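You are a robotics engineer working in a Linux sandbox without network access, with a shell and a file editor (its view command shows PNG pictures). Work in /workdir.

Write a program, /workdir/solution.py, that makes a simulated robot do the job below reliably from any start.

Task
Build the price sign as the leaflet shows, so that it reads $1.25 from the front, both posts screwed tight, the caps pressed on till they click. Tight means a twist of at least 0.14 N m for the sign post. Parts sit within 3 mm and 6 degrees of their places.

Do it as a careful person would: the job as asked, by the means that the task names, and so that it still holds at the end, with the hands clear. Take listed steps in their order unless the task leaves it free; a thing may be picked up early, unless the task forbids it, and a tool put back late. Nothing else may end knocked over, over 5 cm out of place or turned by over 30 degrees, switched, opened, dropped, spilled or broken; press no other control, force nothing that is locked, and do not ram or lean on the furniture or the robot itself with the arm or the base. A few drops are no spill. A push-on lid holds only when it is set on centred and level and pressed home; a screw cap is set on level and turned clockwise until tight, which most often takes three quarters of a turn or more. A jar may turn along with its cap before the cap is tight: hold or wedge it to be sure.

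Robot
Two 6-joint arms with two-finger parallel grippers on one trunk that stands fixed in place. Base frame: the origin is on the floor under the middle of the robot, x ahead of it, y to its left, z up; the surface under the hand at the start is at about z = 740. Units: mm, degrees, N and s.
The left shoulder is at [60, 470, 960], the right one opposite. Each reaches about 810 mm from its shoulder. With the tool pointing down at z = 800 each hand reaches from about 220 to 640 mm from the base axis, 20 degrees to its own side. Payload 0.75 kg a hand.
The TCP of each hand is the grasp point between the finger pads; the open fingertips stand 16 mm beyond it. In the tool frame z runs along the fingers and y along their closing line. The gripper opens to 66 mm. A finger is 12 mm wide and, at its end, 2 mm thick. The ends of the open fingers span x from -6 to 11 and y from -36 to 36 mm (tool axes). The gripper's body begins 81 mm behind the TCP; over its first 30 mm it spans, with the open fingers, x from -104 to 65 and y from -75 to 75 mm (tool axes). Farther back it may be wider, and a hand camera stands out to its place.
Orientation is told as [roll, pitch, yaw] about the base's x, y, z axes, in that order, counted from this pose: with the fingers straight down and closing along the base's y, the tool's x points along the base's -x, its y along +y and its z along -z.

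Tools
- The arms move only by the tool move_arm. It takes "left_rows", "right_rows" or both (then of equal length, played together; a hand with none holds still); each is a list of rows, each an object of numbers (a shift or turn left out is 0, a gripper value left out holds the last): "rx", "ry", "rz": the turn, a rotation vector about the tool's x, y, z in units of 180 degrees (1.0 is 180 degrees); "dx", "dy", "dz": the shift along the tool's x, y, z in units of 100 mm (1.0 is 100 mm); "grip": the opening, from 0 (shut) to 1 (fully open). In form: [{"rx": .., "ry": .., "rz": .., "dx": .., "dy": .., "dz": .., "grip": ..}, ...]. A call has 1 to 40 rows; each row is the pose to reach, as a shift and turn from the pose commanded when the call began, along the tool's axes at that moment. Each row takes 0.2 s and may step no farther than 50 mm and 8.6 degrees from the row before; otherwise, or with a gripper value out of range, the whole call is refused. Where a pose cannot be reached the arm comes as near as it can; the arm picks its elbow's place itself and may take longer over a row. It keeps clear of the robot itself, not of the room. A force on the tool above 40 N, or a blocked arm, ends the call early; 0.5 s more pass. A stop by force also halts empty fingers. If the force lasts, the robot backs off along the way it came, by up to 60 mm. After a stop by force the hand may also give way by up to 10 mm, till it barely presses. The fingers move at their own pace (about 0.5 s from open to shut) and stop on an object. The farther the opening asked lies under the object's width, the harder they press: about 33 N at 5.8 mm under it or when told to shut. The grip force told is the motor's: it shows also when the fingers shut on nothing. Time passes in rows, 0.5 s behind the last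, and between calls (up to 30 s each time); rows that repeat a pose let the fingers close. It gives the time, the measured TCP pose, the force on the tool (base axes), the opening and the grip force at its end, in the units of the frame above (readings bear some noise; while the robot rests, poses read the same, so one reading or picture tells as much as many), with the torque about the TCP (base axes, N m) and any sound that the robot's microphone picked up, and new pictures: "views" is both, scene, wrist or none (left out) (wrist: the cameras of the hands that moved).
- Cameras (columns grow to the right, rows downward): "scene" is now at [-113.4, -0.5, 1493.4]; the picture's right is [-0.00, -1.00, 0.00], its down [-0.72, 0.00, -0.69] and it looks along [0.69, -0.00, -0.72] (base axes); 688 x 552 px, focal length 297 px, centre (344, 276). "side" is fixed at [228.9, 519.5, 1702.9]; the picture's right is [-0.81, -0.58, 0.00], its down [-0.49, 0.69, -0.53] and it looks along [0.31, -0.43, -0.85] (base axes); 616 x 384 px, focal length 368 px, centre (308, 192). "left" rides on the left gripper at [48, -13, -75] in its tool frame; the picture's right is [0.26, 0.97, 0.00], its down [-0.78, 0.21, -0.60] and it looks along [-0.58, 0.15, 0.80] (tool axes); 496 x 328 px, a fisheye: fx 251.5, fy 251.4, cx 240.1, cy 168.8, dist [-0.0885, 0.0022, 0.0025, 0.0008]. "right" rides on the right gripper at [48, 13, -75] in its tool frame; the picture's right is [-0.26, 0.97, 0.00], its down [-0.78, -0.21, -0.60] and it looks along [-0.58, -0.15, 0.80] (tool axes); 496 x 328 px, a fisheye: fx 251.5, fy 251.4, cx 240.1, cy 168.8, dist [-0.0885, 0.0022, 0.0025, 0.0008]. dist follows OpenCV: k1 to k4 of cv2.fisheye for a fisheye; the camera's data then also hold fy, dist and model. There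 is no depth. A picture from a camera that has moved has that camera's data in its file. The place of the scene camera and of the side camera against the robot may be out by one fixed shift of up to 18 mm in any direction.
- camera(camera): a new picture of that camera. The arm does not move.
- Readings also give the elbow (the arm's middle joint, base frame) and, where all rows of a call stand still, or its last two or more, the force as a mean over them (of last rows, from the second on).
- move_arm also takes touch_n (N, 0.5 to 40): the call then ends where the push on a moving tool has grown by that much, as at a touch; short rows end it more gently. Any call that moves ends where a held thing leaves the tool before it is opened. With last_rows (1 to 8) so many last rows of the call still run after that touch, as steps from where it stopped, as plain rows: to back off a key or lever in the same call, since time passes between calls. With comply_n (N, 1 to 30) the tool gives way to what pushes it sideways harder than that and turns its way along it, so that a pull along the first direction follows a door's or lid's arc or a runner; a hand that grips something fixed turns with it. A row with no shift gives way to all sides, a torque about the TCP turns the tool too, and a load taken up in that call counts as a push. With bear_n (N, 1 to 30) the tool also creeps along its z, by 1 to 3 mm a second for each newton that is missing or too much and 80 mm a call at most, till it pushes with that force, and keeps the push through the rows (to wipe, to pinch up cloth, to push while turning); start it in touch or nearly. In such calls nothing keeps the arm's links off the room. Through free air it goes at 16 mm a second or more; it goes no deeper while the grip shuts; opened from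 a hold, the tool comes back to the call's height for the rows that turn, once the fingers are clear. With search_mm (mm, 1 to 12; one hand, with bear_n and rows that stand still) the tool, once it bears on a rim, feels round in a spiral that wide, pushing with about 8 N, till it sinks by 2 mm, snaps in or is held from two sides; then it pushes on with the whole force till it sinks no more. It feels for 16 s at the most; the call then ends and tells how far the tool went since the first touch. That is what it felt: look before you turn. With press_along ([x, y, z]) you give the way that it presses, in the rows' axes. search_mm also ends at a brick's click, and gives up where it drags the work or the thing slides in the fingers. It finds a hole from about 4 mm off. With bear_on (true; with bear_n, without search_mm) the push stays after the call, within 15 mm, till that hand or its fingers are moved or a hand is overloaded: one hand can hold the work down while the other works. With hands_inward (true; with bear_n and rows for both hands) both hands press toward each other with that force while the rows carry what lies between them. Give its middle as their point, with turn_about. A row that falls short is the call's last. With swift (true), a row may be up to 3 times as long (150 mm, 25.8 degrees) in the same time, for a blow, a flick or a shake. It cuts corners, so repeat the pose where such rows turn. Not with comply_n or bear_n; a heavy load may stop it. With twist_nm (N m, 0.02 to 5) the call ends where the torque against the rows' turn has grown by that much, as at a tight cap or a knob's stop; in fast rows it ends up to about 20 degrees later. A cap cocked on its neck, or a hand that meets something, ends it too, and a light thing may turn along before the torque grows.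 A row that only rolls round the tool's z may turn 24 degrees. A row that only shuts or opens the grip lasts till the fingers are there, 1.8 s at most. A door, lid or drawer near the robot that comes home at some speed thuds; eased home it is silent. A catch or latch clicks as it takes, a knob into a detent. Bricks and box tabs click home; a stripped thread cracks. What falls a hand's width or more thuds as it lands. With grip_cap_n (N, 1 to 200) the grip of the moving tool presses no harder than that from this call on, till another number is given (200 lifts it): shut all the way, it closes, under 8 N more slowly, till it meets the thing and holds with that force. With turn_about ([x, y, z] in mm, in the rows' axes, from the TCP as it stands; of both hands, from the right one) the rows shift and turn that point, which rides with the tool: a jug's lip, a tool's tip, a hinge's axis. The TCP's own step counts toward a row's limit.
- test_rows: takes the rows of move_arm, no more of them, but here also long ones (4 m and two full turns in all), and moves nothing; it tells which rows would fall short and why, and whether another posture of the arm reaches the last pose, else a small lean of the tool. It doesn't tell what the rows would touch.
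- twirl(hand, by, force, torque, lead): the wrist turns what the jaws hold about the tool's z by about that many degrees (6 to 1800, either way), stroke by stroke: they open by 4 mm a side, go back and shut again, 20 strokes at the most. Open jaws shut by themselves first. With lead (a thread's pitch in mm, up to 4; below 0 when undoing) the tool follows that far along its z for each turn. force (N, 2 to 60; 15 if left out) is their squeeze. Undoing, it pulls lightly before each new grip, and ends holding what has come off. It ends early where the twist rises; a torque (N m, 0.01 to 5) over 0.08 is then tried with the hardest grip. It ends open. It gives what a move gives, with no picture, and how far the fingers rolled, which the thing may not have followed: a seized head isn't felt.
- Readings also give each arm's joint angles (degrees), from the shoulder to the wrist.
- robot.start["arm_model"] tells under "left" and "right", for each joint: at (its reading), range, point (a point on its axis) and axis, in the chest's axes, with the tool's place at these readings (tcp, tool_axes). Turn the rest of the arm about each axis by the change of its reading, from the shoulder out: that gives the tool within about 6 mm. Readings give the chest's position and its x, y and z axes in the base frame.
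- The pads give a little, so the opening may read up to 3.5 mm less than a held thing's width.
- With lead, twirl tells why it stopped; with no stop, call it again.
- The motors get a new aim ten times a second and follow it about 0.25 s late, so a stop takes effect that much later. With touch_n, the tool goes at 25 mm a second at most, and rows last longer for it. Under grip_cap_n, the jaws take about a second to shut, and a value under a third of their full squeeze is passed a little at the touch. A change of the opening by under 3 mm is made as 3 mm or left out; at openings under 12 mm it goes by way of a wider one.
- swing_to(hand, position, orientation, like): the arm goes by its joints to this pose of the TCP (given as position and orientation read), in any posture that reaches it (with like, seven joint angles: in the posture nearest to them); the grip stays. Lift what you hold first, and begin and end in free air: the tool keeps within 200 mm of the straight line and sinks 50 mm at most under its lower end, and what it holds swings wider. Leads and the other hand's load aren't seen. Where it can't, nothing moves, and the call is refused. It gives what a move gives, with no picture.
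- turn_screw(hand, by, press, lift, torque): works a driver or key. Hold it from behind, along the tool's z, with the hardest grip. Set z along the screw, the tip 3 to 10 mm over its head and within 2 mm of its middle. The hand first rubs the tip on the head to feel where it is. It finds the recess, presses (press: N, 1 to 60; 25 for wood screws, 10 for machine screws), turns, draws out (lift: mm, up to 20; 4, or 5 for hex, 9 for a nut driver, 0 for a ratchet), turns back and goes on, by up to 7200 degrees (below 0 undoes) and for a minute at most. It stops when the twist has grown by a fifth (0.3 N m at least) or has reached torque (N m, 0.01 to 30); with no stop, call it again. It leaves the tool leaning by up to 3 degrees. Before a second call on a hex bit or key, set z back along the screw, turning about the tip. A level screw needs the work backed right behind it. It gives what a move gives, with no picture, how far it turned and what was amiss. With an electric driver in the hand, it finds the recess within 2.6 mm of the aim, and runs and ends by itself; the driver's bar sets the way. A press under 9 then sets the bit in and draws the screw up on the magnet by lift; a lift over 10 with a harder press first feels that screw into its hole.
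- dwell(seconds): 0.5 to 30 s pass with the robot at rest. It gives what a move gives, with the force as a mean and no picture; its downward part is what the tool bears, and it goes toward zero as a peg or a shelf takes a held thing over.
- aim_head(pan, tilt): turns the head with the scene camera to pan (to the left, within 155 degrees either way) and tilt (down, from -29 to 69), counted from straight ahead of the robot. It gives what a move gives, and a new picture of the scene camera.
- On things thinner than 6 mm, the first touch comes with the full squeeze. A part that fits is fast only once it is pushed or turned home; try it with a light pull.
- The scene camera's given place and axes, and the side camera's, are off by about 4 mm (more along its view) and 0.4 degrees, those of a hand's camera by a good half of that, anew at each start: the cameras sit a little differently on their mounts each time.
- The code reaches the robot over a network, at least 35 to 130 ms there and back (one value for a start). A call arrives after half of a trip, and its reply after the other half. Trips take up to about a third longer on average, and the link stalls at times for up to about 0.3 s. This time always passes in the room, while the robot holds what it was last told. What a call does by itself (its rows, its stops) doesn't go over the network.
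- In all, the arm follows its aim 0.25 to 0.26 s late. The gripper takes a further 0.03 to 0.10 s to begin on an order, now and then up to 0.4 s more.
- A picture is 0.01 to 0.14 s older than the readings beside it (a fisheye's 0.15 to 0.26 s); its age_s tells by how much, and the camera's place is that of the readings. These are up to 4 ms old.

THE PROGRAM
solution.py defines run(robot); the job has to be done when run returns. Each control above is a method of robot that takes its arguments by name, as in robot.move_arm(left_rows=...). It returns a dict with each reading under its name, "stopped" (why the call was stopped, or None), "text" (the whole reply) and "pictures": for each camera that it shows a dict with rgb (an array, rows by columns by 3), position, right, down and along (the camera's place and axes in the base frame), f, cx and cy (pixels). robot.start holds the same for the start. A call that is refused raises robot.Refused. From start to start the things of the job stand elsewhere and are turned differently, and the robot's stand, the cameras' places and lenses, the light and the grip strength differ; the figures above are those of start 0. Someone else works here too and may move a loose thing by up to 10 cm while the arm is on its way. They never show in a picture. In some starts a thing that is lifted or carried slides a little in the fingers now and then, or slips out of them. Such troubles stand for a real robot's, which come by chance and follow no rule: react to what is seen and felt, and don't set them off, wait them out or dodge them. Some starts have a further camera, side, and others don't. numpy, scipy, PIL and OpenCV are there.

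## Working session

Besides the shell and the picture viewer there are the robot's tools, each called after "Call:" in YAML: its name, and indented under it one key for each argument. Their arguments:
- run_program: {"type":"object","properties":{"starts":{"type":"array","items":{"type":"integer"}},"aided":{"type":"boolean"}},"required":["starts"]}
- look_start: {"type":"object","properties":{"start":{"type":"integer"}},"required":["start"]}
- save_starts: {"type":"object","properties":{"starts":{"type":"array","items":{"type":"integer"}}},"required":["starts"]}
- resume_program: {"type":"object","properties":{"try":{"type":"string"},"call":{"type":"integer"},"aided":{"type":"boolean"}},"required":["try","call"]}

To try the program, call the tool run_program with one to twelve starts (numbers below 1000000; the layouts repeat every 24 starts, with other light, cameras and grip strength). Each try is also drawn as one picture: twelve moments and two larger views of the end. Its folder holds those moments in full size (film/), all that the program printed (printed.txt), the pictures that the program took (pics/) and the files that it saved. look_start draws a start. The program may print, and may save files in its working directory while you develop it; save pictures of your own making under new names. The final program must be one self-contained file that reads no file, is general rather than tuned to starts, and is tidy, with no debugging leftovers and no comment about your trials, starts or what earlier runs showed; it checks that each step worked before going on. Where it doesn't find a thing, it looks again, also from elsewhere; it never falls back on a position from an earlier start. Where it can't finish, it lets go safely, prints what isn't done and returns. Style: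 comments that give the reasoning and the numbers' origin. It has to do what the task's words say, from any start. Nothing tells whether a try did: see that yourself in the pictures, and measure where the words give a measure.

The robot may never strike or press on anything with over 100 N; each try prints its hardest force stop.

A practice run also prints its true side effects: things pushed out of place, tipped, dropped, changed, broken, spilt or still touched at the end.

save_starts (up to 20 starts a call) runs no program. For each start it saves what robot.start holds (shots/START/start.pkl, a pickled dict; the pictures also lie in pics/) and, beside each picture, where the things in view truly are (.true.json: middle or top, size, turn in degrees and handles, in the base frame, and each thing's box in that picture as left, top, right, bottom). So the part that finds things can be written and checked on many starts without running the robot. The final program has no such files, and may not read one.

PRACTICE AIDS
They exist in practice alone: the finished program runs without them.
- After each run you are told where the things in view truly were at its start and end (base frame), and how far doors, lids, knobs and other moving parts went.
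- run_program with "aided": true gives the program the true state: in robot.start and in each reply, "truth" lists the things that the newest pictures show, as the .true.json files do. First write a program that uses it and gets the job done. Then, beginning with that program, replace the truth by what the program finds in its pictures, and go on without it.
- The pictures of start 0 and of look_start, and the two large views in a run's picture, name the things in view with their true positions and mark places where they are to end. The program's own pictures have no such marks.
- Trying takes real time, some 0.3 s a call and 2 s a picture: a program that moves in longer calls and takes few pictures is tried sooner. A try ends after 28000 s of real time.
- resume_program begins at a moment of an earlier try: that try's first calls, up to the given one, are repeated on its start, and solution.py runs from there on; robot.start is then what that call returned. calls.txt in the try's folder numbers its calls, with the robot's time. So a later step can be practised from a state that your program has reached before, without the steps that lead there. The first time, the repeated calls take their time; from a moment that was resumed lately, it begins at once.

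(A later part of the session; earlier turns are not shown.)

```bash
cd /workdir; cat src/j_handling.py src/k_site.py
```

```text
# ---------------------------------------------------------------------------
# Handling: choosing a grip that serves at both ends of a move, taking, and setting down.
# ---------------------------------------------------------------------------

PAD_MIDDLE, FINGERTIP = 3.0, 17.0  # x of the pads' middle and z of their ends, in the tool's frame
COMPASS = range(0, 360, 30)


class Grip:
    """The tool's pose in a part's frame: point lies between the pads, depth mm from the TCP toward the tips."""

    def __init__(self, point, yaw, pitch, depth, width, gape, cost, lean=0.0):
        self.point, self.yaw, self.pitch, self.width, self.cost = np.array(point, float), yaw, pitch, width, cost
        self.opening = width + gape
        self.place = pose(point, tool_axes(yaw, pitch)) @ pose((-PAD_MIDDLE, 0, -depth))
        # Leaning is for the approach alone; the shutting fingers set the part square again.
        self.approach = pose(point, tool_axes(yaw, pitch) @ rot_x(lean)) @ pose((-PAD_MIDDLE, 0, -depth))


def rail_grips():
    return [Grip((x, 0, 11), yaw, pitch, depth, 21, 20, abs(x) / 30 + abs(pitch) / 25 + (pitch < 0) + depth / 3)
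            for x in (0, -20, 20, -50, 50, -80, 80) for yaw in (0, 180)
            for pitch in (0, 15, 30, 45, 58, -15, -30, -45) for depth in (9, 12)]


def tile_grips(width):
    """By the edges from the front: only a tool that points forward reaches the rack's back row."""
    return [Grip((0, 0, 66), 90, pitch, 10.5, width, 11, abs(pitch - 44) / 6) for pitch in (32, 38, 44, 50)]


def card_grips(height, xs):
    return [Grip((x, 0, height), yaw, pitch, 8, 4, 18, abs(x) / 20 + abs(pitch) / 15 + abs(lean) / 3, lean)
            for x in xs for yaw in (0, 180) for pitch in (0, 15, 30, -15, -30) for lean in (0, -4, 4, -7, 7)]


GRIPS = {
    # Upright, the post's axis is the wrist's, so that a roll of the wrist screws it in.
    "post": [Grip((2, 0, 93) @ rot_z(-yaw) * (-1, -1, 1), yaw, 0, 0, 12.6, 26, 0) for yaw in COMPASS]
    + [Grip((0, 0, 78), yaw, pitch, 4, 12.6, 26, 1 + abs(pitch) / 30 + (pitch < 0))
       for yaw in COMPASS for pitch in (25, 45, 60, 75, -45, -60, -75)],
    "cap": [Grip((0, 0, 7), yaw, pitch, depth, 20, 20, pitch / 15 + depth / 3)
            for yaw in COMPASS for pitch in (0, 15, 30, 45) for depth in (12, 14)],
    "tile rail": rail_grips(),
    "grooved rail": rail_grips(),
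    "tile": tile_grips(36),
    "point tile": tile_grips(20),
    "header card": card_grips(71, (0, -20, 20)),
    "foot card": card_grips(38, (0,)),
}


class Errand:
    """Where a part is to go: poses that are equally good, the height of the straight way down to them,
    the hands that may bring it, and the grips that suit."""

    def __init__(self, places, rise, hands=HANDS, suits=lambda grip: True, play=8.0):
        self.places, self.rise, self.hands, self.suits, self.play = places, rise, hands, suits, play


def spun(kind, place):
    """The poses in which a part looks the same."""
    turns = COMPASS if kind in ROUND else (0, 180) if kind.endswith("rail") else (0,)
    return [place @ pose(R=rot_z(angle)) for angle in turns]


def stand_off(shape, grip):
    """How far back along its fingers the tool must be to have them 20 mm clear of the part."""
    points = carry(inverse(grip.place), shape.skin)
    return FINGERTIP + 20 - min(points[np.abs(points[:, 0]) < 25, 2].min(), 0)


def footprint(body):
    """Points of a thing's outline on the table."""
    return carry(body.pose, body.shape.skin)[:, :2]


class Handling(Finding):
    def ease(self, arm, tools, obstacles, opening):
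        """How comfortable these tool poses are (larger is better), or None if one is not possible."""
        postures = []
        for T in tools:
            postures.append(arm.aim(T, 1))
            if reserve(postures[-1]) < 0 or np.abs(postures[-1] - postures[0]).max() > 70:
                return None
        room = 16.0
        for q in postures:
            solids = arm.solids(q, opening)
            if above_table(solids[:2]) < 1.2 or above_table(solids[2:]) < 10:
                return None
            # The fingers' place is known best, so they may come closest.
            room = min(room, clearance(solids[2:], obstacles, room + 4) - 4, clearance(solids[:2], obstacles, room))
            if room < 1.0:
                return None
        return room / 5 + min(20, *map(reserve, postures)) / 6

    def ease_of_taking(self, arm, part, place, grip):
        tool = place @ grip.approach
        tools = [tool, tool @ pose((0, 0, -stand_off(part.shape, grip))), shifted(tool, 25 * UP)]
        return self.ease(arm, tools, self.obstacles(arm, [part], other_arm=False), grip.opening)

    def easiest_place(self, arm, part, grip, errand):
        obstacles, best = self.obstacles(arm, [part], other_arm=False), (None, None)
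        for place in errand.places:
            tool = place @ grip.place
            tools = [tool, shifted(tool, errand.rise * UP), tool @ pose((0, 0, -stand_off(part.shape, grip) + 15))]
            ease = self.ease(arm, tools, obstacles, grip.width + errand.play)
            if ease is not None:
                # Of equally easy poses the one that leaves the wrist near the middle of its range.
                ease -= abs(joints(arm.hand, tool @ pose((0, 0, -3)))[5]) / 200 if part.kind in ROUND else 0
                best = max(best, (ease, place), key=lambda pair: -99 if pair[0] is None else pair[0])
        return best

    def takings(self, part, place, errand, most):
        """The best few (score, arm, grip) with which the part can be taken from a place."""
        found = []
        for grip in sorted(filter(errand.suits, GRIPS[part.kind]), key=lambda grip: grip.cost):
            if len(found) >= most and grip.cost > 6.6 - sorted(score for score, _, _ in found)[-most]:
                break  # no ease can make up for this cost
            for hand in errand.hands:
                ease = self.ease_of_taking(self.arms[hand], part, place, grip)
                if ease is not None:
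                    roll = joints(hand, place @ grip.approach @ pose((0, 0, -6)))
                    found.append((ease - grip.cost - (0 if roll is None else abs(roll[5]) / 150), self.arms[hand], grip))
        return sorted(found, key=lambda item: -item[0])

    def choose(self, part, errand, takings, tries=4):
        """The (arm, grip, place) that is best over both ends, or None."""
        found = []
        for score, arm, grip in takings:
            ease, place = self.easiest_place(arm, part, grip, errand)
            if ease is not None:
                found.append((score + ease, arm, grip, place))
                if len(found) >= tries:
                    break
        return max(found, key=lambda item: item[0])[1:] if found else None

    def spots(self, part, keep_clear, toward):
        """Free places on the table, those nearest to a point first."""
        others = [footprint(body) for body in self.bodies if body is not part and body.parent is None]
        taken = cKDTree(np.vstack(others + [keep_clear]))
        yaws = (0,) if part.kind in ROUND else range(-90, 90, 15)
        grid = itertools.product(range(240, 580, 20), range(-360, 620, 20), yaws)
        outline, berth = part.shape.skin[part.shape.skin[:, 2] == 0][::3], 55 if part.kind in ROUND else 28
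        for x, y, yaw in sorted(grid, key=lambda spot: length(spot[:2] - np.array(toward))):
            points = carry(standing(x, y, yaw), outline)[:, :2]
            if points[:, 0].min() > 215 and points[:, 1].min() > -400 and taken.query(points)[0].min() > berth:
                yield standing(x, y, yaw)

    def relocate(self, part, keep_clear, toward, then=None):
        """Sets a part down near a point, if possible where it can be taken for the errand that follows."""
        takings = self.takings(part, part.pose, Errand([], 0), 12)[:30]
        fallback = None
        for spot in itertools.islice(self.spots(part, keep_clear, toward), 60):
            step = self.choose(part, Errand(spun(part.kind, spot), 30, play=20), takings, 2)
            fallback = fallback or step
            if step and (then is None or self.choose(part, then, self.takings(part, spot, then, 2), 1)):
                break
        else:
            step = fallback
        if step is None:
            raise Stuck("the %s cannot be moved from where it is" % part.kind)
        arm, grip, place = step
        self.take(arm, part, grip)
        self.set_down(arm, grip, place)

    def fetch(self, part, errand, keep_clear, toward):
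        """Takes a part in a grip that suits the errand, if need be after setting it down within reach."""
        for _ in range(3):
            step = self.choose(part, errand, self.takings(part, part.pose, errand, 4))
            if step:
                self.take(step[0], part, step[1])
                return step
            self.relocate(part, keep_clear, toward, errand)
        raise Stuck("no grip on the %s suits" % part.kind)

    def steer(self, arm, goal, within, tries=4):
        """Small moves until the tool is within so many mm of goal(), which a look may have changed."""
        for _ in range(tries):
            miss = gap(arm.pose, goal())
            if length(miss[:3]) < within and length(miss[3:]) < max(0.5, within):
                break
            self.slide(arm, goal(), 40)

    def confirm(self, part, *arms):
        if self.look(*arms).get(part, 0.0) < 0.45:
            part.lost = True
            raise Stuck("the %s is not where it was" % part.kind)

    def close_in(self, arm, part, grip):
        """Brings the open fingers round a part, looking twice on the way."""
        away = stand_off(part.shape, grip)

        def goal(back=0.0):
            return part.pose @ grip.approach @ pose((0, 0, -back))

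        self.travel(arm, goal(away + 15), FULL_OPENING, away + 15)
        self.confirm(part, arm)
        self.slide(arm, goal(away - 12), 70, grip.opening)
        self.confirm(part, arm)
        self.steer(arm, lambda: goal(away - 12), 2.0, 2)
        if self.slide(arm, goal(), 50):
            raise Stuck("the fingers ran into something at the %s" % part.kind)
        self.steer(arm, goal, 1.2, 2)

    def clasp(self, arm, grip, what):
        self.grip(arm, 0)
        if not grip.width - 3.5 < arm.opening < grip.width + 2:
            raise Stuck("the fingers shut to %.1f mm on the %s" % (arm.opening, what))

    def take(self, arm, part, grip):
        self.close_in(arm, part, grip)
        self.clasp(arm, grip, part.kind)
        self.belief.attach(part, arm, sigmas(1.0, 2.0))
        arm.held = part
        self.square_up(arm, grip)
        self.slide(arm, shifted(arm.pose, 25 * UP), 50)
        self.check_hold(arm)

    def square_up(self, arm, grip):
        """The pads have centred the part and turned its faces to theirs."""
        part = arm.held
        seat = part.place @ grip.place
        ideal = pose((seat[0, 3], 0, seat[2, 3]), rot_y(turn_of(seat[:3, :3])[1])) @ inverse(grip.place)
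        spread = transfer(inverse(grip.place))
        self.belief.put(part, arm, ideal, np.zeros(6))
        self.belief.spread[part.slots, part.slots] = spread @ np.diag(sigmas((1.2, 0.4, 1.2), (0.7, 2.0, 0.7)) ** 2) @ spread.T

    def check_hold(self, arm, *eyes):
        self.confirm(arm.held, arm, *eyes)

    def tool_for(self, arm, place):
        """The tool's pose that brings the held part to a place."""
        return place @ inverse(arm.held.place)

    def let_go(self, arm, opening, parent=None, sigma=sigmas(1.0, 1.0)):
        part, arm.held = arm.held, None
        self.grip(arm, opening)
        self.belief.attach(part, parent, sigma)

    def back_off(self, arm, by):
        for share in (1.0, 0.7, 0.4):
            path = self.line(arm, arm.pose @ pose((0, 0, -by * share)))
            if path:
                return self.follow(arm, path, 80)

    def set_down(self, arm, grip, place):
        part = arm.held
        self.travel(arm, self.tool_for(arm, shifted(place, 25 * UP)))
        self.check_hold(arm)
        self.slide(arm, self.tool_for(arm, shifted(place, 5 * UP)), 50)
        self.slide(arm, self.tool_for(arm, shifted(place, -1.5 * UP)), 25, touch_n=15)
        self.let_go(arm, grip.opening)
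        self.lay(part, part.pose, 1.5)
        self.back_off(arm, stand_off(part.shape, grip))
        self.confirm(part, arm)

    def lay(self, part, near, sigma):
        """The part stands on the table, about at near."""
        self.belief.put(part, None, standing(near[0, 3], near[1, 3], yaw_of(near)),
                        sigmas((sigma + 2, sigma + 2, 0.1), (0.05, 0.05, 0 if part.kind in ROUND else sigma)))


# ---------------------------------------------------------------------------
# Bringing the base to where both arms can work on it. It is too wide for the fingers,
# so it is slid over the table by its studs.
# ---------------------------------------------------------------------------

# The left arm must stand upright over both studs, and the right one must face the slots.
SITE = (370.0, 135.0, -28.0)
STUDS = np.array([(-STUD_X, STUD_Y), (STUD_X, STUD_Y)])
BASE_HALF = np.array([132.0, 47.5])
FRICTION_RADIUS = 110.0  # of the base on the table; it decides how the base swings behind a stud
SLIDING_FORCE = 9.0
REGRIP_COST, CLEARING_COST = 200.0, 700.0  # in mm of sliding


def on_base(states, points):
    """Where points of the base lie for each of its states (x, y, yaw)."""
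    c, s = np.cos(np.radians(states[:, 2:3])), np.sin(np.radians(states[:, 2:3]))
    x, y = np.asarray(points, float).T
    return np.stack([states[:, 0:1] + c * x - s * y, states[:, 1:2] + s * x + c * y], -1)


def from_base(states, points):
    """For each state of the base, how far each point lies from it."""
    c, s = np.cos(np.radians(states[:, 2:3])), np.sin(np.radians(states[:, 2:3]))
    x, y = points[:, 0] - states[:, 0:1], points[:, 1] - states[:, 1:2]
    return np.hypot(np.maximum(np.abs(c * x + s * y) - BASE_HALF[0], 0),
                    np.maximum(np.abs(c * y - s * x) - BASE_HALF[1], 0))


BASE_CORNERS = BASE_HALF * [(1, 1), (1, -1), (-1, -1), (-1, 1)]


def site_reserve(states):
    """By how many mm a state of the base is within what the later steps need."""
    left = 572 - length(on_base(states, STUDS) - SHOULDER["left"][:2]).max(1)
    wrists = on_base(states, [(x, STUD_Y - 141) for x in SLOT_X[::4]])  # the right one's, pitched by 45 degrees
    right = 578 - length(wrists - SHOULDER["right"][:2]).max(1)
    deck = on_base(states, BASE_CORNERS)[..., 0].min(1) - 200
    return np.min([left, right, deck, 2 * (20 - np.abs(wrap(states[:, 2] - SITE[2])))], 0)


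def slides():
    """Short pulls at either stud: the stud, the pull's length, and, in the base's frame,
    the base's step (x, y, yaw) and the force that it takes (x, y)."""
    found = []
    for stud, reach, angle in itertools.product((0, 1), (24.0, 9.0), np.radians(COMPASS)):
        across = np.array([-STUDS[stud, 1], STUDS[stud, 0]])
        pull = reach * np.array([np.cos(angle), np.sin(angle)])
        # Dry friction: the base turns by the pull's moment over the friction radius squared.
        force = np.linalg.solve(np.eye(2) + np.outer(across, across) / FRICTION_RADIUS ** 2, pull)
        yaw = np.degrees(across @ force / FRICTION_RADIUS ** 2)
        found.append((stud, reach, *(STUDS[stud] + pull - rot_z(yaw)[:2, :2] @ STUDS[stud]), yaw,
                      *(SLIDING_FORCE * force / np.hypot(length(force), across @ force / FRICTION_RADIUS))))
    return np.array(found)


SLIDES = slides()


def plan_slide(start, fixed, loose, barred):
    """A* over the base's states. loose lists (points, berth, is tall) of things that can be cleared away;
    no stud can be taken near the points in barred. Gives the states, the slides between them,
    and the indices of the things in the way."""
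    steps, first = SLIDES, np.array([start])
    berths = [min(berth, from_base(first, points).min() - 2) for points, berth, _ in loose]
    wall = min(12, from_base(first, fixed).min() - 2)
    deck = min(205, on_base(first, BASE_CORNERS)[..., 0].min() - 2)
    site = on_base(np.array([SITE]), STUDS)
    nodes = np.zeros((1000000, 9))  # x, y, yaw, stud, things hit (bits), cost, parent, is a goal, last slide
    nodes[0], count = (*start, -1, 0, 0, -1, 0, 0), 1
    cheapest = np.full((100, 100, 72, 2), np.inf)  # for cells of 10 mm and 5 degrees
    waiting, guesses = np.array([0]), np.zeros(1)
    while len(waiting) and count < len(nodes) - 300 * len(steps):
        order = np.argsort(guesses)
        now = min(300, np.sum(guesses <= guesses[order[0]] + 25))
        batch, waiting, guesses = waiting[order[:now]], waiting[order[now:]], guesses[order[now:]]
        if nodes[batch, 7].any():
            way = [nodes[batch[nodes[batch, 7] > 0][0]]]
            while way[0][6] >= 0:
                way.insert(0, nodes[int(way[0][6])])
            way = np.array(way)
            return way[:, :3], steps[way[1:, 8].astype(int)], [i for i in range(len(loose)) if int(way[-1, 4]) >> i & 1]
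        old, step = np.repeat(nodes[batch], len(steps), 0), np.tile(steps, (len(batch), 1))
        new = np.c_[on_base(nodes[batch], steps[:, 2:4]).reshape(-1, 2), old[:, 2] + step[:, 4], step[:, 0], old[:, 4:6],
                    np.repeat(batch, len(steps)), 0 * old[:, 0], np.tile(np.arange(len(steps)), len(batch))]
        held = np.where(step[:, :1] == 0, *on_base(new, STUDS).swapaxes(0, 1))
        reach = np.min([length(held - SHOULDER[hand][:2]) for hand in HANDS], 0)
        # The fingers have to be set anew for another stud, and also where the force takes another line.
        change = 1 - np.abs(np.sum(unit(step[:, 5:]) * unit(steps[old[:, 8].astype(int), 5:]), 1))
        new[:, 5] += (step[:, 1] * (1 + np.maximum(reach - 570, 0) / 60) + 2
                      + REGRIP_COST * np.where(old[:, 3] == step[:, 0], 0.6 * np.sqrt(np.abs(change)), 1))
        cells = np.ravel_multi_index(np.round(new[:, :4] / (10, 10, 5, 1)).astype(int).T, cheapest.shape, "wrap")
        corners = on_base(new, BASE_CORNERS)[..., 0]
        keep = ((new[:, 5] < cheapest.flat[cells] - 10) & (reach < 700) & (held[:, 0] > 245) & (corners.min(1) > deck)
                & (corners.max(1) < 740))
        for point in barred:
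            keep &= (old[:, 3] == step[:, 0]) | (length(held - point) > 60)
        keep[keep] = from_base(new[keep], fixed).min(1) > wall
        new, held, cells = new[keep], held[keep], cells[keep]
        studs, goal, hit = on_base(new, STUDS), site_reserve(new) > 9, new[:, 4].astype(int)
        for i, (points, berth, tall) in enumerate(loose):
            near = from_base(new, points).min(1) < np.where(goal, berth + 6, berths[i])
            if tall:  # in the way of the hand as well
                near |= np.where(goal, length(studs - points.mean(0)).min(1), length(held - points.mean(0))) < 80
            new[:, 5] += CLEARING_COST * (near & (hit >> i & 1 == 0))
            hit |= near.astype(int) << i
        new[:, 4], new[:, 7] = hit, goal
        order = np.argsort(new[:, 5])
        order = order[np.unique(cells[order], return_index=True)[1]]
        order = order[new[order, 5] < cheapest.flat[cells[order]] - 10]
        cheapest.flat[cells[order]] = new[order, 5]
        new, fresh = new[order], count + np.arange(len(order))
        nodes[fresh], count = new, count + len(order)
        # A degree of turn takes about 4 mm of pull.
        ahead = np.maximum(1.3 * (length(studs[order] - site).max(1) - 25), 4.5 * (np.abs(wrap(new[:, 2] - SITE[2])) - 15))
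        waiting, guesses = np.r_[waiting, fresh], np.r_[guesses, new[:, 5] + np.maximum(ahead, 0)]
    raise Stuck("the base has no way to its working place")


def thinned(points, cell=14.0):
    return points[np.unique(np.round(points / cell), axis=0, return_index=True)[1]]


def state_of(body):
    return np.array([*body.pose[:2, 3], yaw_of(body.pose)])


class Siting(Handling):
    def place_base(self, base):
        barred, swept = [], footprint(base)
        for _ in range(30):
            loose = [body for body in self.bodies if body.parent is None and body.kind in GRIPS]
            things = [(thinned(footprint(body)), 24 if body.kind == "post" else 14, body.kind == "post") for body in loose]
            start = state_of(base)
            if site_reserve(start[None])[0] > 0:
                return
            fixed = thinned(np.vstack([footprint(body) for body in self.all("rack", "stand")]), 25)
            studs = on_base(start[None], STUDS)[0]
            if barred and all(length(stud - barred).min() < 36 for stud in studs):
                # Neither stud can be got at, and only the posts are tall enough to be the reason.
                barred = []
                self.clear_away(min(self.all("post"), key=lambda post: length(studs - post.pose[:2, 3]).min()), swept)
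                continue
            states, steps, hit = plan_slide(start, fixed, things, barred)
            swept = thinned(on_base(states, base.shape.skin[:, :2]).reshape(-1, 2))
            if hit:
                self.clear_away(min((loose[i] for i in hit), key=lambda body: body.kind != "post"), swept)
            elif not self.pull(base, states, steps):
                barred.append(studs[int(steps[0, 0])])
        raise Stuck("the base does not come to its working place")

    def clear_away(self, part, swept):
        self.relocate(part, swept, (380, 400) if part.kind in ROUND else (300, -20))

    def stud_grip(self, base, places, steps):
        """The (number of steps, arm, grip) that gets the base farthest."""
        options = []
        for arm, yaw, pitch in itertools.product(self.arms.values(), range(0, 360, 15), (0, 20, 35, 48)):
            grip = Grip((*STUDS[int(steps[0, 0])], 25.5 + pitch / 40), yaw, pitch, 9 + pitch / 30, 7.6, 24, pitch / 20)
            # Pulled along the pads rather than across them, the stud creeps by up to 13 % of the way.
            along = np.abs(steps[:, 5:] @ rot_z(yaw)[:2, 0]) / SLIDING_FORCE
            creep = np.cumsum(steps[:, 1] * 0.13 * np.maximum(along - 0.35, 0.03) / 0.55)
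            path = [joints(arm.hand, places[0] @ grip.place)]
            for place in places[1:1 + np.sum(creep < 4)]:
                q = joints(arm.hand, place @ grip.place)
                if min(reserve(q), reserve(path[0])) < 4 or np.abs(q - path[-1]).max() > 45:
                    break
                path.append(q)
            if len(path) > 1:
                options.append((len(path) - grip.cost / 3 - creep[len(path) - 2] / 3 - abs(path[0][5]) / 300, path, arm, grip))
        best = (-99.0, 0, None, None)
        for score, path, arm, grip in sorted(options, key=lambda option: -option[0]):
            if score > best[0] and self.ease_of_taking(arm, base, base.pose, grip) is not None:
                obstacles = self.obstacles(arm, [base], other_arm=False)
                free = np.argmax([self.room(arm, q, obstacles, 12, 8) < 10 for q in path[1:]] + [True])
                if free and score + 1 + free - len(path) > best[0]:
                    best = (score + 1 + free - len(path), free, arm, grip)
        return best[1:]

    def pull(self, base, states, steps):
        """Slides the base through as many of the states as one grip on a stud allows."""
        other = (steps[:, 0] != steps[0, 0]) | (np.abs(states[1:, 2] - states[0, 2]) > 75)
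        steps = steps[:np.argmax(np.r_[other, True])]
        places = [standing(*state) for state in states[:len(steps) + 1]]
        count, arm, grip = self.stud_grip(base, places, steps)
        if arm is None:
            return False
        self.make_room(arm, [joints(arm.hand, place @ grip.place) for place in places[:count + 1]])
        self.close_in(arm, base, grip)
        self.clasp(arm, grip, "stud")
        seat, now = inverse(base.pose) @ arm.pose, base.pose @ inverse(places[0])
        effort, stopped = 1.0, None
        for i in list(range(count)) + [count - 1]:
            goal = now @ places[i + 1] @ seat
            q, force = arm.aim(goal), places[i][:3, :2] @ steps[i, 5:]
            stopped = q is None or self.follow(arm, [q], 70, push=effort * force)
            if stopped:
                break
            # The force is only known roughly: go by how far the hand is left behind.
            strain = give(arm.hand, q, force) / np.sqrt(SOFTNESS)
            effort = np.clip(effort + 0.7 * ((q - arm.q) / np.sqrt(SOFTNESS)) @ strain / (strain @ strain), 0.3, 1.8)
        self.relax(arm)
        self.grip(arm, grip.opening)
        self.lay(base, arm.pose @ inverse(seat), 6.0)
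        self.back_off(arm, 70)
        self.grip(arm, FULL_OPENING)
        self.confirm(base, arm)
        return True
```

```bash
cd /workdir; cat src/l_fitting.py src/m_build.py src/rec.py exlib.py ex5.py mk.py
```

```text
# ---------------------------------------------------------------------------
# Fitting a held part into its seat, watched by both hands' cameras.
# ---------------------------------------------------------------------------

class Seat:
    """A part's place on the thing that carries it. It begins to enter so many mm above that place."""

    def __init__(self, parent, point, entry):
        self.parent, self.place, self.entry = parent, pose(point), entry

    def pose(self, height=0.0):
        return self.parent.pose @ self.place @ pose(UP * height)

    def miss(self, part):
        return gap(self.pose(), part.pose)

    def spin_like(self, place):
        self.place = self.place @ pose(R=rot_z(30 * round(yaw_of(inverse(self.pose()) @ place) / 30)))


# Where a watching hand has the thing that it watches, in its tool's frame: ahead of the open fingers.
WATCHED_AT = ((25, 0, 80), (15, 0, 115), (0, 0, 160), (-25, 0, 75))


class Fitting(Siting):
    def watch(self, worker, tools, point):
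        """Stations the free hand where its camera sees a point across the working hand's line of sight."""
        arm = self.other(worker)
        busy = [solid for T in tools for solid in worker.solids(worker.aim(T, 1), FULL_OPENING)]
        sight = unit(point - (tools[0] @ worker.camera.place)[:3, 3])
        screens = busy + [(body.shape, body.pose) for body in self.bodies if body is not worker.held]
        stations = [arm.q] + [arm.aim(pose(point, tool_axes(yaw, pitch)) @ pose(np.negative(at)), 1)
                              for yaw in range(0, 360, 15) for pitch in (20, 35, 50, 62) for at in WATCHED_AT]

        def worth(q):
            camera = arm.pose_at(q) @ arm.camera.place
            ray = point - camera[:3, 3]
            if unit(ray) @ camera[:3, 2] < 0.8:
                return 0.0
            # It should look down a little, to see the rims of holes; staying put saves a move.
            return (length(np.cross(sight, unit(ray))) * ramp(-unit(ray)[2], -0.2, 0.4) / length(ray)
                    * (1.4 if q is arm.q else 1))

        obstacles = self.obstacles(arm, other_arm=False)
        for q in sorted((q for q in stations if reserve(q) > 3), key=worth, reverse=True)[:120]:
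            eye = (arm.pose_at(q) @ arm.camera.place)[:3, 3]
            near = point + 16 * unit(eye - point)
            if (self.room(arm, q, obstacles, 25) < 25 or clearance(arm.solids(q), busy, 30) < 30
                    or any(shape.hides(carry(inverse(T), eye), carry(inverse(T), [near]), 2)[0] for shape, T in screens)):
                continue
            if q is arm.q:
                return
            path = self.route(arm, q, True)
            if path:
                if self.follow(arm, path, 200, FULL_OPENING):
                    raise Stuck("the %s arm was stopped on its way" % arm.hand)
                return
        self.make_room(worker, [worker.aim(T, 1) for T in tools])

    def bring(self, arm, seat, watched=(0, 0, 0)):
        """Carries the held part to just above its seat; watched is the point of it that the other hand looks at."""
        obstacles = self.obstacles(arm, other_arm=False)
        for height in (22, 40, 60, 78):
            if clearance([(arm.held.shape, seat.pose(seat.entry + height))], obstacles, 12) >= 12:
                break
        self.travel(arm, self.tool_for(arm, seat.pose(seat.entry + height)), onward=height)
        self.watch(arm, [self.tool_for(arm, seat.pose(height)) for height in (seat.entry + 10, 0)],
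                   carry(seat.pose(seat.entry), watched))
        self.check_hold(arm, self.other(arm))
        self.slide(arm, self.tool_for(arm, seat.pose(seat.entry + 6)), 50)

    def enter(self, arm, seat, rim, depth, lean=pose()):
        """Lowers the held part past the rim that is so high above its place, to so many mm below that."""
        part = arm.held

        def goal(height):
            return self.tool_for(arm, seat.pose(rim + height) @ lean)

        for attempt in range(6):
            self.check_hold(arm, self.other(arm))
            self.steer(arm, lambda: goal(2.5), 0.5, 3)
            self.slide(arm, goal(-depth), 25)
            if (seat.miss(part) - gap(pose(), lean))[2] < rim - depth / 2:
                return
            self.slide(arm, goal(3.5), 40)
        raise Stuck("the %s does not go in" % part.kind)

    def inspect(self, part, seat, *eyes):
        """Looks how a part sits that has been let go in its seat."""
        self.belief.put(part, seat.parent, seat.place, sigmas((0.6, 0.6, 3.0), (1.5, 1.5, 1.0)))
        self.confirm(part, *eyes)
        return seat.miss(part)

    def press(self, arm, force):
        """Pushes straight down where the hand is, harder and harder, until a click is heard."""
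        q = arm.q.copy()
        for newtons in np.arange(6, force + 1, 6):
            stopped = self.follow(arm, [q], 50, push=-newtons * UP)
            self.play(arm, [arm.command] * 2)
            if stopped or self.clicks:
                break
        self.relax(arm)


# ---------------------------------------------------------------------------
# The leaflet's steps.
# ---------------------------------------------------------------------------

POST_SEAT, POST_LOOSE = 16.2, 5.1  # the foot's height when screwed down, and how much higher it stands before
TILE_SLOT_DEPTH, CARD_SLOT_DEPTH = 12.0, 11.0
ROLL_FROM, ROLL_TO = 160.0, -164.0  # the left wrist's range for a clockwise stroke


class Building(Fitting):
    def fetch_for(self, part, seat, errand):
        arm, grip, place = self.fetch(part, errand, self.kept_clear(), PARKING[part.kind in ROUND])
        seat.spin_like(place)
        return arm, grip

    def kept_clear(self):
        return footprint(self.base)

    def roll(self, arm, to, **options):
        """Rolls the wrist alone to a joint angle. Gives the degrees by which it is held back."""
        by = ROLL_SIGN[arm.hand] * (to - arm.q[5])
        count = int(abs(by) / 22) + 1
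        self.play(arm, [arm.command @ pose(R=rot_z(by * (i + 1) / count)) for i in range(count)], **options)
        return abs(gap(forward(arm.hand, arm.q), arm.command)[5])

    def wound_back(self, arm, tool):
        """The same tool pose, rolled to the start of a stroke."""
        return tool @ pose(R=rot_z(ROLL_SIGN[arm.hand] * (ROLL_FROM - arm.aim(tool)[5])))

    def mount_post(self, post, x):
        seat = Seat(self.base, (x, STUD_Y, POST_SEAT), STUD_TOP - POST_SEAT)
        errand = Errand(spun("post", seat.pose(POST_LOOSE)), 35, ("left",), lambda grip: grip.pitch == 0)
        arm, grip = self.fetch_for(post, seat, errand)
        tool = self.tool_for(arm, seat.pose(seat.entry))
        seat.place = seat.place @ pose(R=rot_z(yaw_of(self.wound_back(arm, tool)) - yaw_of(tool)))
        self.bring(arm, seat)
        self.enter(arm, seat, seat.entry, seat.entry - POST_LOOSE + 1)
        self.screw_down(arm, post, seat, grip)

    def screw_down(self, arm, post, seat, grip):
        for _ in range(8):
            self.roll(arm, ROLL_TO + 10, twist_nm=0.1)
            # A free post holds the wrist back by 0.45 degrees, one that slips in the pads by 1.4.
            seated = self.roll(arm, max(arm.q[5] - 12, ROLL_TO)) > 0.95
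            self.relax(arm)
            height = seat.miss(post)[2]
            arm.held = None
            self.grip(arm, grip.opening)
            self.belief.put(post, self.base, seat.place @ pose(UP * height), sigmas((0.2, 0.2, 1.0), (0.2, 0.2, 0)))
            if seated:
                self.back_off(arm, 80)
                return
            self.roll(arm, ROLL_FROM)
            self.confirm(post, arm, self.other(arm))
            self.steer(arm, lambda: post.pose @ grip.place, 1.0, 2)
            self.clasp(arm, grip, "post")
            self.belief.attach(post, arm)
            arm.held = post
        raise Stuck("the post does not screw down")

    def tighten(self, post):
        """The pads slip on the post's middle at about the twist that is asked; on its foot they bear twice that."""
        options = []
        for arm, yaw, pitch in itertools.product(self.arms.values(), range(0, 360, 15), (45, 52, 59)):
            grip = Grip((0, 0, 24), yaw, pitch, 3, 26, 22, 0)
            tools = [post.pose @ pose(R=rot_z(-angle)) @ grip.place for angle in (0, 20, 40)]
            ease = self.ease(arm, tools, self.obstacles(arm, [post], other_arm=False), grip.opening)
            if ease is not None and self.ease_of_taking(arm, post, post.pose, grip) is not None:
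                options.append((ease - abs(arm.aim(tools[1], 1)[3]) / 40, arm, grip))
        if not options:
            raise Stuck("no hand reaches the post's foot")
        _, arm, grip = max(options, key=lambda option: option[0])
        self.close_in(arm, post, grip)
        self.clasp(arm, grip, "post's foot")
        seat = inverse(post.pose) @ arm.pose
        for angles in ((5, 10), (15, 20), (25, 30), (35, 40)):
            self.follow(arm, [arm.aim(post.pose @ pose(R=rot_z(-angle)) @ seat) for angle in angles], 80, twist_nm=3)
        self.relax(arm)
        self.grip(arm, grip.opening)
        self.back_off(arm, 65)

    def hang_rail(self, rail):
        low = rail.kind == "tile rail"
        rest = POST_FOOT if low else POST_SHOULDER
        seat = Seat(self.base, (0, STUD_Y, POST_SEAT + rest), POST_TOP - rest)
        errand = Errand(spun(rail.kind, seat.pose()), seat.entry + 25, suits=lambda grip: abs(grip.point[0]) <= 20)
        arm, grip = self.fetch_for(rail, seat, errand)
        # The holding hand's camera sees the end that the fingers point away from it; the other hand takes this one.
        self.bring(arm, seat, (STUD_X * np.sign(grip.place[0, 0]), 0, 0))
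        self.enter(arm, seat, seat.entry, 8)
        if low:
            shoulder = POST_SHOULDER - POST_FOOT
            self.slide(arm, self.tool_for(arm, seat.pose(shoulder + 4)), 40)
            self.enter(arm, seat, shoulder, 8)
        self.slide(arm, self.tool_for(arm, seat.pose(-2)), 40)
        self.leave(arm, grip.opening, 45)
        return self.inspect(rail, Seat(self.base, seat.place[:3, 3], 0), arm, self.other(arm))

    def leave(self, arm, opening, back):
        self.relax(arm)
        self.let_go(arm, opening)
        self.back_off(arm, back)

    def slot_tile(self, tile, x):
        rail = self.all("tile rail")[0]
        seat = Seat(rail, (x, 0, 20 - TILE_SLOT_DEPTH), TILE_SLOT_DEPTH)
        errand = Errand([seat.pose(seat.entry + 8)], 15, ("right",), play=0)
        arm, grip = self.fetch_for(tile, seat, errand)
        self.bring(arm, seat)
        self.enter(arm, seat, seat.entry, 6, pose(R=rot_y(4)))
        self.leave(arm, grip.width + 4, 35)
        return self.inspect(tile, seat, arm, self.other(arm))


PARKING = {True: (380, 400), False: (300, -20)}
# ---- development only ----
import pickle, zlib, time, traceback, os, base64, sys
np.set_printoptions(precision=2, suppress=True, linewidth=220)
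LOG = open('log.txt', 'w')
def log(*a):
    print(*a, file=LOG); LOG.flush()
class Recorder:
    def __init__(s, robot, n=0):
        s._r = robot; s.start = robot.start; s.Refused = robot.Refused; s.log = [('start', {}, robot.start)]; s.n = n; s.clock = 0; s.truth = {}
    def __getattr__(s, name):
        f = getattr(s._r, name)
        def g(**kw):
            s.n += 1
            r = f(**kw); s.log.append((name, kw, r)); s.clock = r.get('clock', s.clock)
            opts = {k: v for k, v in kw.items() if not k.endswith('_rows') and k not in ('like', 'position', 'orientation', 'seconds', 'camera')}
            if r.get('stopped') or (opts and name not in ('swing_to', 'aim_head')):
                known = ('clock', 'left_', 'right_', 'chest', 'head pan', 'truth')
                h = kw.get('hand', 'left' if 'left_rows' in kw else 'right')
                log(f'  #{s.n} t={s.clock} {name} {opts} -> p{r.get(h + "_position")} o{r.get(h + "_orientation")} F{r.get(h + "_contact_force")} T{r.get(h + "_torque")} w{r.get(h + "_grip_width")} |', ' / '.join(l for l in r['text'].split('\n') if not l.startswith(known))[:600])
            elif 'sound' in r.get('text', '') or 'heard' in r.get('text', ''):
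                log(f'  #{s.n} SOUND', [l for l in r['text'].split('\n') if 'sound' in l or 'heard' in l])
            return r
        return g
    def note(s, tag, data): s.log.append(('note', tag, data))
    def save(s):
        open('log.pkz', 'wb').write(zlib.compress(pickle.dumps(s.log), 1))
def dev_draw(view, outlines, scale=2, gamma=0.7):
    im = (255 * (view.rgb[..., ::-1] / 255) ** gamma).astype(np.uint8)
    im = cv2.resize(im, None, fx=scale, fy=scale, interpolation=cv2.INTER_CUBIC)
    for o, good in outlines:
        if not len(o.pixels): continue
        ok = (o.weights * (np.abs(o.offsets) < 1.0)).max(1) > 0.15
        for p, g in zip(o.pixels, ok):
            cv2.circle(im, tuple(np.round(((p + .5) * scale - .5) * 16).astype(int)), 11, ((0, 255, 0) if g else (255, 0, 255)) if good else (255, 255, 0), -1, cv2.LINE_AA, 4)
    return im[::-1, ::-1] if view.dist is not None else im
def dev_state(job):
    return dict(arms={h: (a.q.copy(), a.opening, a.pose.copy(), a.camera.pose.copy()) for h, a in job.arms.items()}, bodies=[(b.kind, b.pose.copy(), b.lost) for b in job.bodies])
def dev_patch():
    fit0, study0 = Belief.fit, Room.study
    DR = []
    def fit(self, view, camera, body, *a, **k):
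        self.outline = None; self.surprise = 0; before = inverse(camera.pose) @ body.pose
        share = fit0(self, view, camera, body, *a, **k)
        if share is not None: DR.append((body, share, self.outline, self.surprise, length(gap(before, inverse(camera.pose) @ body.pose)[:3])))
        return share
    def study(self, view, camera, *a, **k):
        DR.clear(); t = time.process_time(); out = study0(self, view, camera, *a, **k); r = self.robot
        name = getattr(camera.parent, 'hand', 'scene'); n = getattr(view, 'n', r.n)
        log(f'  look #{n} {name} {time.process_time() - t:.1f}s:', ', '.join(f'{b.kind} {s:.2f}/{len(o.pixels)} s{u:.1f} d{d:.1f}' for b, s, o, u, d in DR))
        os.makedirs('dbg', exist_ok=True); cv2.imwrite(f'dbg/{n:04d}_{name}.jpg', dev_draw(view, [(o, s >= 0.45) for b, s, o, u, d in DR]))
        r.note('look', (n, name, dev_state(self)))
        return out
    picture0 = Room.picture
    def picture(self, arm):
        v = picture0(self, arm); v.n = self.robot.n; return v
    Belief.fit, Room.study, Room.picture = fit, study, picture
def dev_dump(job, tag):
    r = job.robot; job.robot = None; reply = job.reply; job.reply = {k: v for k, v in reply.items() if k != 'pictures'}
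    shapes = [b.shape for b in job.bodies]; job.belief.outline = None
    for b in job.bodies: b.shape = None
    import io
    class P(pickle.Pickler):
        def reducer_override(self, o):
            if type(o).__name__ in ('Body', 'Arm', 'Belief') : return (dict, (), None, None, iter([('__class__', type(o).__name__)] + list(o.__dict__.items())))
            return NotImplemented
    f = io.BytesIO(); P(f).dump(dict(job.__dict__)); os.makedirs('ck', exist_ok=True)
    open(f'ck/{r.n:04d}_{tag.replace(" ", "_")}.pkl', 'wb').write(f.getvalue())
    for b, s in zip(job.bodies, shapes): b.shape = s
    job.robot, job.reply = r, reply; log(f'== checkpoint {tag} at call {r.n} t={r.clock}')
def dev_load(cls, robot, blob):
    seen = {}
    def build(o):
        if id(o) in seen: return seen[id(o)]
        if isinstance(o, dict) and '__class__' in o:
            new = seen[id(o)] = object.__new__(globals()[o['__class__']])
            new.__dict__.update({k: build(v) for k, v in o.items() if k != '__class__'})
            if o['__class__'] == 'Body': new.shape = SHAPES.get(new.kind)
            return new
        if isinstance(o, dict): return {build(k): build(v) for k, v in o.items()}
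        if isinstance(o, (list, tuple, set)): return type(o)(build(v) for v in o)
        return o
    raw = pickle.loads(blob); job = object.__new__(cls); job.__dict__.update(build(raw)); job.robot = robot
    return job
RESUME = None
KINDS = {'sign base': 'base', 'sign post': 'post', 'post cap': 'cap', 'tile rail': 'tile rail', 'grooved rail': 'grooved rail'}
def ex_init(r):
    R = JOB(r); rng = np.random.default_rng(1)
    for a in R.arms.values(): R.swing(a, REST[a.hand])
    for a in R.arms.values(): R.calibrate_camera(a)
    r.aim_head(pan=0, tilt=48); tr = r.camera(camera='scene')['truth']
    for t in tr:
        x, y, _ = t['centre']; n = t['name']
        if n in KINDS: R.add(KINDS[n], standing(x + rng.normal() * 3, y + rng.normal() * 3, t['yaw']), sigmas((5, 5, 0), (0, 0, 2 if n[-1] in 'el' else 0)))
        if n == 'five tile':
            rack = R.add('rack', standing(588, y - 78, -90), sigmas((5, 5, 0), (0, 0, 1)))
            for (p, w), sign in zip(RACK_PLACES.items(), '53$.271'): R.add('tile' if w > 30 else 'point tile', pose(p), sigmas((.4, .3, .2), (1, .4, .5)), rack).sign = sign
        if n == 'red header card':
            st = R.add('stand', standing(638, y, -90), sigmas((5, 5, 0), (0, 0, 1)))
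            R.add('header card', pose((0, 22, 5)), sigmas((2, 2, 1), (1.5, .4, .5)), st); R.add('foot card', pose((0, -22, 5)), sigmas((2, 2, 1), (1.5, .4, .5)), st)
    return R
def show(R, tag=''):
    log(tag, '; '.join(f'{b.kind} {b.pose[:3, 3].round(1)} {yaw_of(b.pose):.1f}' for b in R.bodies if b.kind in ('base', 'post', 'cap', 'tile rail', 'grooved rail')))
def werr(A, B): return np.r_[B[:3, 3] - A[:3, 3], turn_of(B[:3, :3] @ A[:3, :3].T)]
def servo(R, arm, goal, tol=0.6, tries=5):
    for i in range(tries):
        e = werr(goal(), arm.pose); log('    servo', e)
        if length(e[:2]) < tol and abs(e[2]) < 2 and length(e[3:]) < 0.6: return
        R.slide(arm, goal(), 40)
    log('    servo end', werr(goal(), arm.pose))
def ex_take(R, arm, body, grip, wide, back=45, lift=30, axis=None):
    goal = lambda: body.pose @ grip
    pre = lambda: goal() @ pose((0, 0, -back))
    R.travel(arm, pre(), opening=66); R.look(arm); R.slide(arm, pre(), 60); R.look(arm)
    R.slide(arm, goal(), 50, opening=wide); servo(R, arm, goal, 0.8, 3)
    R.grip(arm, 0); log('  gripped', arm.opening, R.reply[arm.hand + '_grasp_force'])
    R.belief.attach(body, arm, sigmas(0.8, 1.0)); arm.held = body
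    R.slide(arm, shifted(arm.pose, UP * lift), 50); R.look(arm); log('  in hand', gap(inverse(grip), body.place), np.sqrt(np.diag(R.belief.doubt(body, arm))))
def main(body):
    def run(robot):
        dev_patch(); r = Recorder(robot, RESUME[0] if RESUME else 0); R = None
        try:
            R = dev_load(JOB, r, RESUME[1]) if RESUME else ex_init(r)
            body(R, r)
        except Exception: log(traceback.format_exc())
        r.save()
    return run
def tr(r, cam='right', names=('sign post', 'sign base')):
    t = r.camera(camera=cam)['truth']; log('   TRUTH', [(x['name'], x['centre'], x['yaw'], x['tilt']) for x in t if x['name'] in names and x['centre'][0] < 450])
def roll(R, arm, by, step=20, **kw):
    n = int(np.ceil(abs(by) / step)); C = arm.command; q0 = arm.q[5]
    s = R.play(arm, [C @ pose(R=rot_z(by * (i + 1) / n)) for i in range(n)], **kw)
    log('   rolled %.1f %.1f' % (q0, arm.q[5]), arm.pose[:3, 3], 'lag %.2f' % gap(forward(arm.hand, arm.q), arm.command)[5], 'T', R.reply[arm.hand + '_torque'], 'w', arm.opening, s is not None); return s

def trace(cls, name, before=None, after=None):
    f = getattr(cls, name)
    def g(self, *a, **k):
        if before: log(f'>{name} #{self.robot.n} t={self.robot.clock}', before(self, *a, **k))
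        out = f(self, *a, **k)
        if after: log(f'<{name} #{self.robot.n} t={self.robot.clock}', after(self, out, *a, **k))
        return out
    setattr(cls, name, g)
def truth_of(R, part):
    ts = R.reply.get('truth') or []
    c = carry(part.pose, (part.shape.low + part.shape.high) / 2); ts = [t for t in ts if length(np.array(t['centre']) - c) < 25]
    return (c.round(1), [(t['name'], t['centre'], t['yaw'], t['tilt']) for t in ts])
def traces():
    trace(Siting, 'pull', lambda R, b, st, sp: (int(sp[0, 0]), st[0], st[-1], len(st)), lambda R, o, b, st, sp: (o, state_of(b)))
    trace(Siting, 'stud_grip', None, lambda R, o, b, pl, sp: (o[0], o[1] and o[1].hand, o[2] and (o[2].yaw, o[2].pitch), 'to', pl[o[0]][:2, 3], yaw_of(pl[o[0]])))
    trace(Handling, 'lay', lambda R, p, near, s: (p.kind, near[:3, 3], round(yaw_of(near), 1)))
    trace(Handling, 'take', lambda R, a, p, g: (a.hand, p.kind, g.point, g.yaw, g.pitch), lambda R, o, a, p, g: (a.opening, gap(pose(), p.place @ g.place)))
    trace(Building, 'roll', None, lambda R, o, a, to, **k: (round(to), a.q[5].round(1), 'lag %.2f' % o, a.pose[:3, 3], a.opening))
    trace(Fitting, 'watch', None, lambda R, o, w, t, p: (R.other(w).pose[:3, 3] - p, R.other(w).pose[:3, 2]))
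    trace(Fitting, 'inspect', None, lambda R, o, p, s, *e: (p.kind, o, np.sqrt(np.diag(R.belief.doubt(p, s.parent))), truth_of(R, p)))
    e0 = Fitting.enter
    def enter(self, arm, seat, rim, depth, *a):
        self.dev_seat = seat; log(f'>enter #{self.robot.n} t={self.robot.clock}', arm.held.kind, rim, depth)
        try: return e0(self, arm, seat, rim, depth, *a)
        finally: self.dev_seat = None
    Fitting.enter = enter
    def state(R, o, a, *x, **k):
        s = getattr(R, 'dev_seat', None)
        return (s.miss(a.held), np.sqrt(np.diag(R.belief.doubt(a.held, s.parent)))[:3], R.reply[a.hand + '_contact_force'])
    for name, cls in (('slide', Rig), ('check_hold', Handling)):
        def wrap_it(f, name):
            def g(self, *a, **k):
                out = f(self, *a, **k)
                if getattr(self, 'dev_seat', None): log(f'     {name} #{self.robot.n}', *state(self, out, *a, **k))
                return out
            return g
        setattr(cls, name, wrap_it(getattr(cls, name), name))
def tile_of(R, sign): return next(t for t in R.bodies if getattr(t, 'sign', 0) == sign)
def stage(R, name, f):
    done = R.__dict__.setdefault('dev_done', [])
    if name not in done: f(); done.append(name); dev_dump(R, name)
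JOB = Building
def body(R, r):
    traces(); L, Rt = R.left, R.right; R.base = base = R.all('base')[0]
    def survey():
        for a, p, yaw in ((L, (370, 270, 1020), -30), (Rt, (370, -170, 1020), 30)):
            R.travel(a, pose(p, tool_axes(yaw))); R.look(a); show(R)
    stage(R, 'survey', survey)
    stage(R, 'sited', lambda: R.place_base(base))
    for x in (112, -112):
        stage(R, 'post%d' % x, lambda: R.mount_post(min((p for p in R.all('post') if p.parent is None), key=lambda p: length(p.pose[:2, 3] - base.pose[:2, 3])), x))
    for i, p in enumerate(R.all('post')): stage(R, 'tight%d' % i, lambda: R.tighten(p))
    stage(R, 'rail', lambda: R.hang_rail(R.all('tile rail')[0]))
    for i, (sign, x) in enumerate(zip(PRICE, SLOT_X)): stage(R, 'tile%d' % i, lambda: R.slot_tile(tile_of(R, sign), x))
    stage(R, 'grooved', lambda: R.hang_rail(R.all('grooved rail')[0]))
run = main(body)
# mk.py script.py [checkpoint.pkl]: development solution.py
import sys, base64, zlib
from dev import source
s = source() + open('/workdir/src/rec.py').read()
if len(sys.argv) > 2:
    s += "RESUME = (%d, zlib.decompress(base64.b64decode(%r)))\n" % (int(sys.argv[2].split('/')[-1][:4]), base64.b64encode(zlib.compress(open(sys.argv[2], 'rb').read())))
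s += open(sys.argv[1]).read()
open('/workdir/solution.py', 'w').write(s); compile(s, 'solution.py', 'exec'); print(len(s))
```

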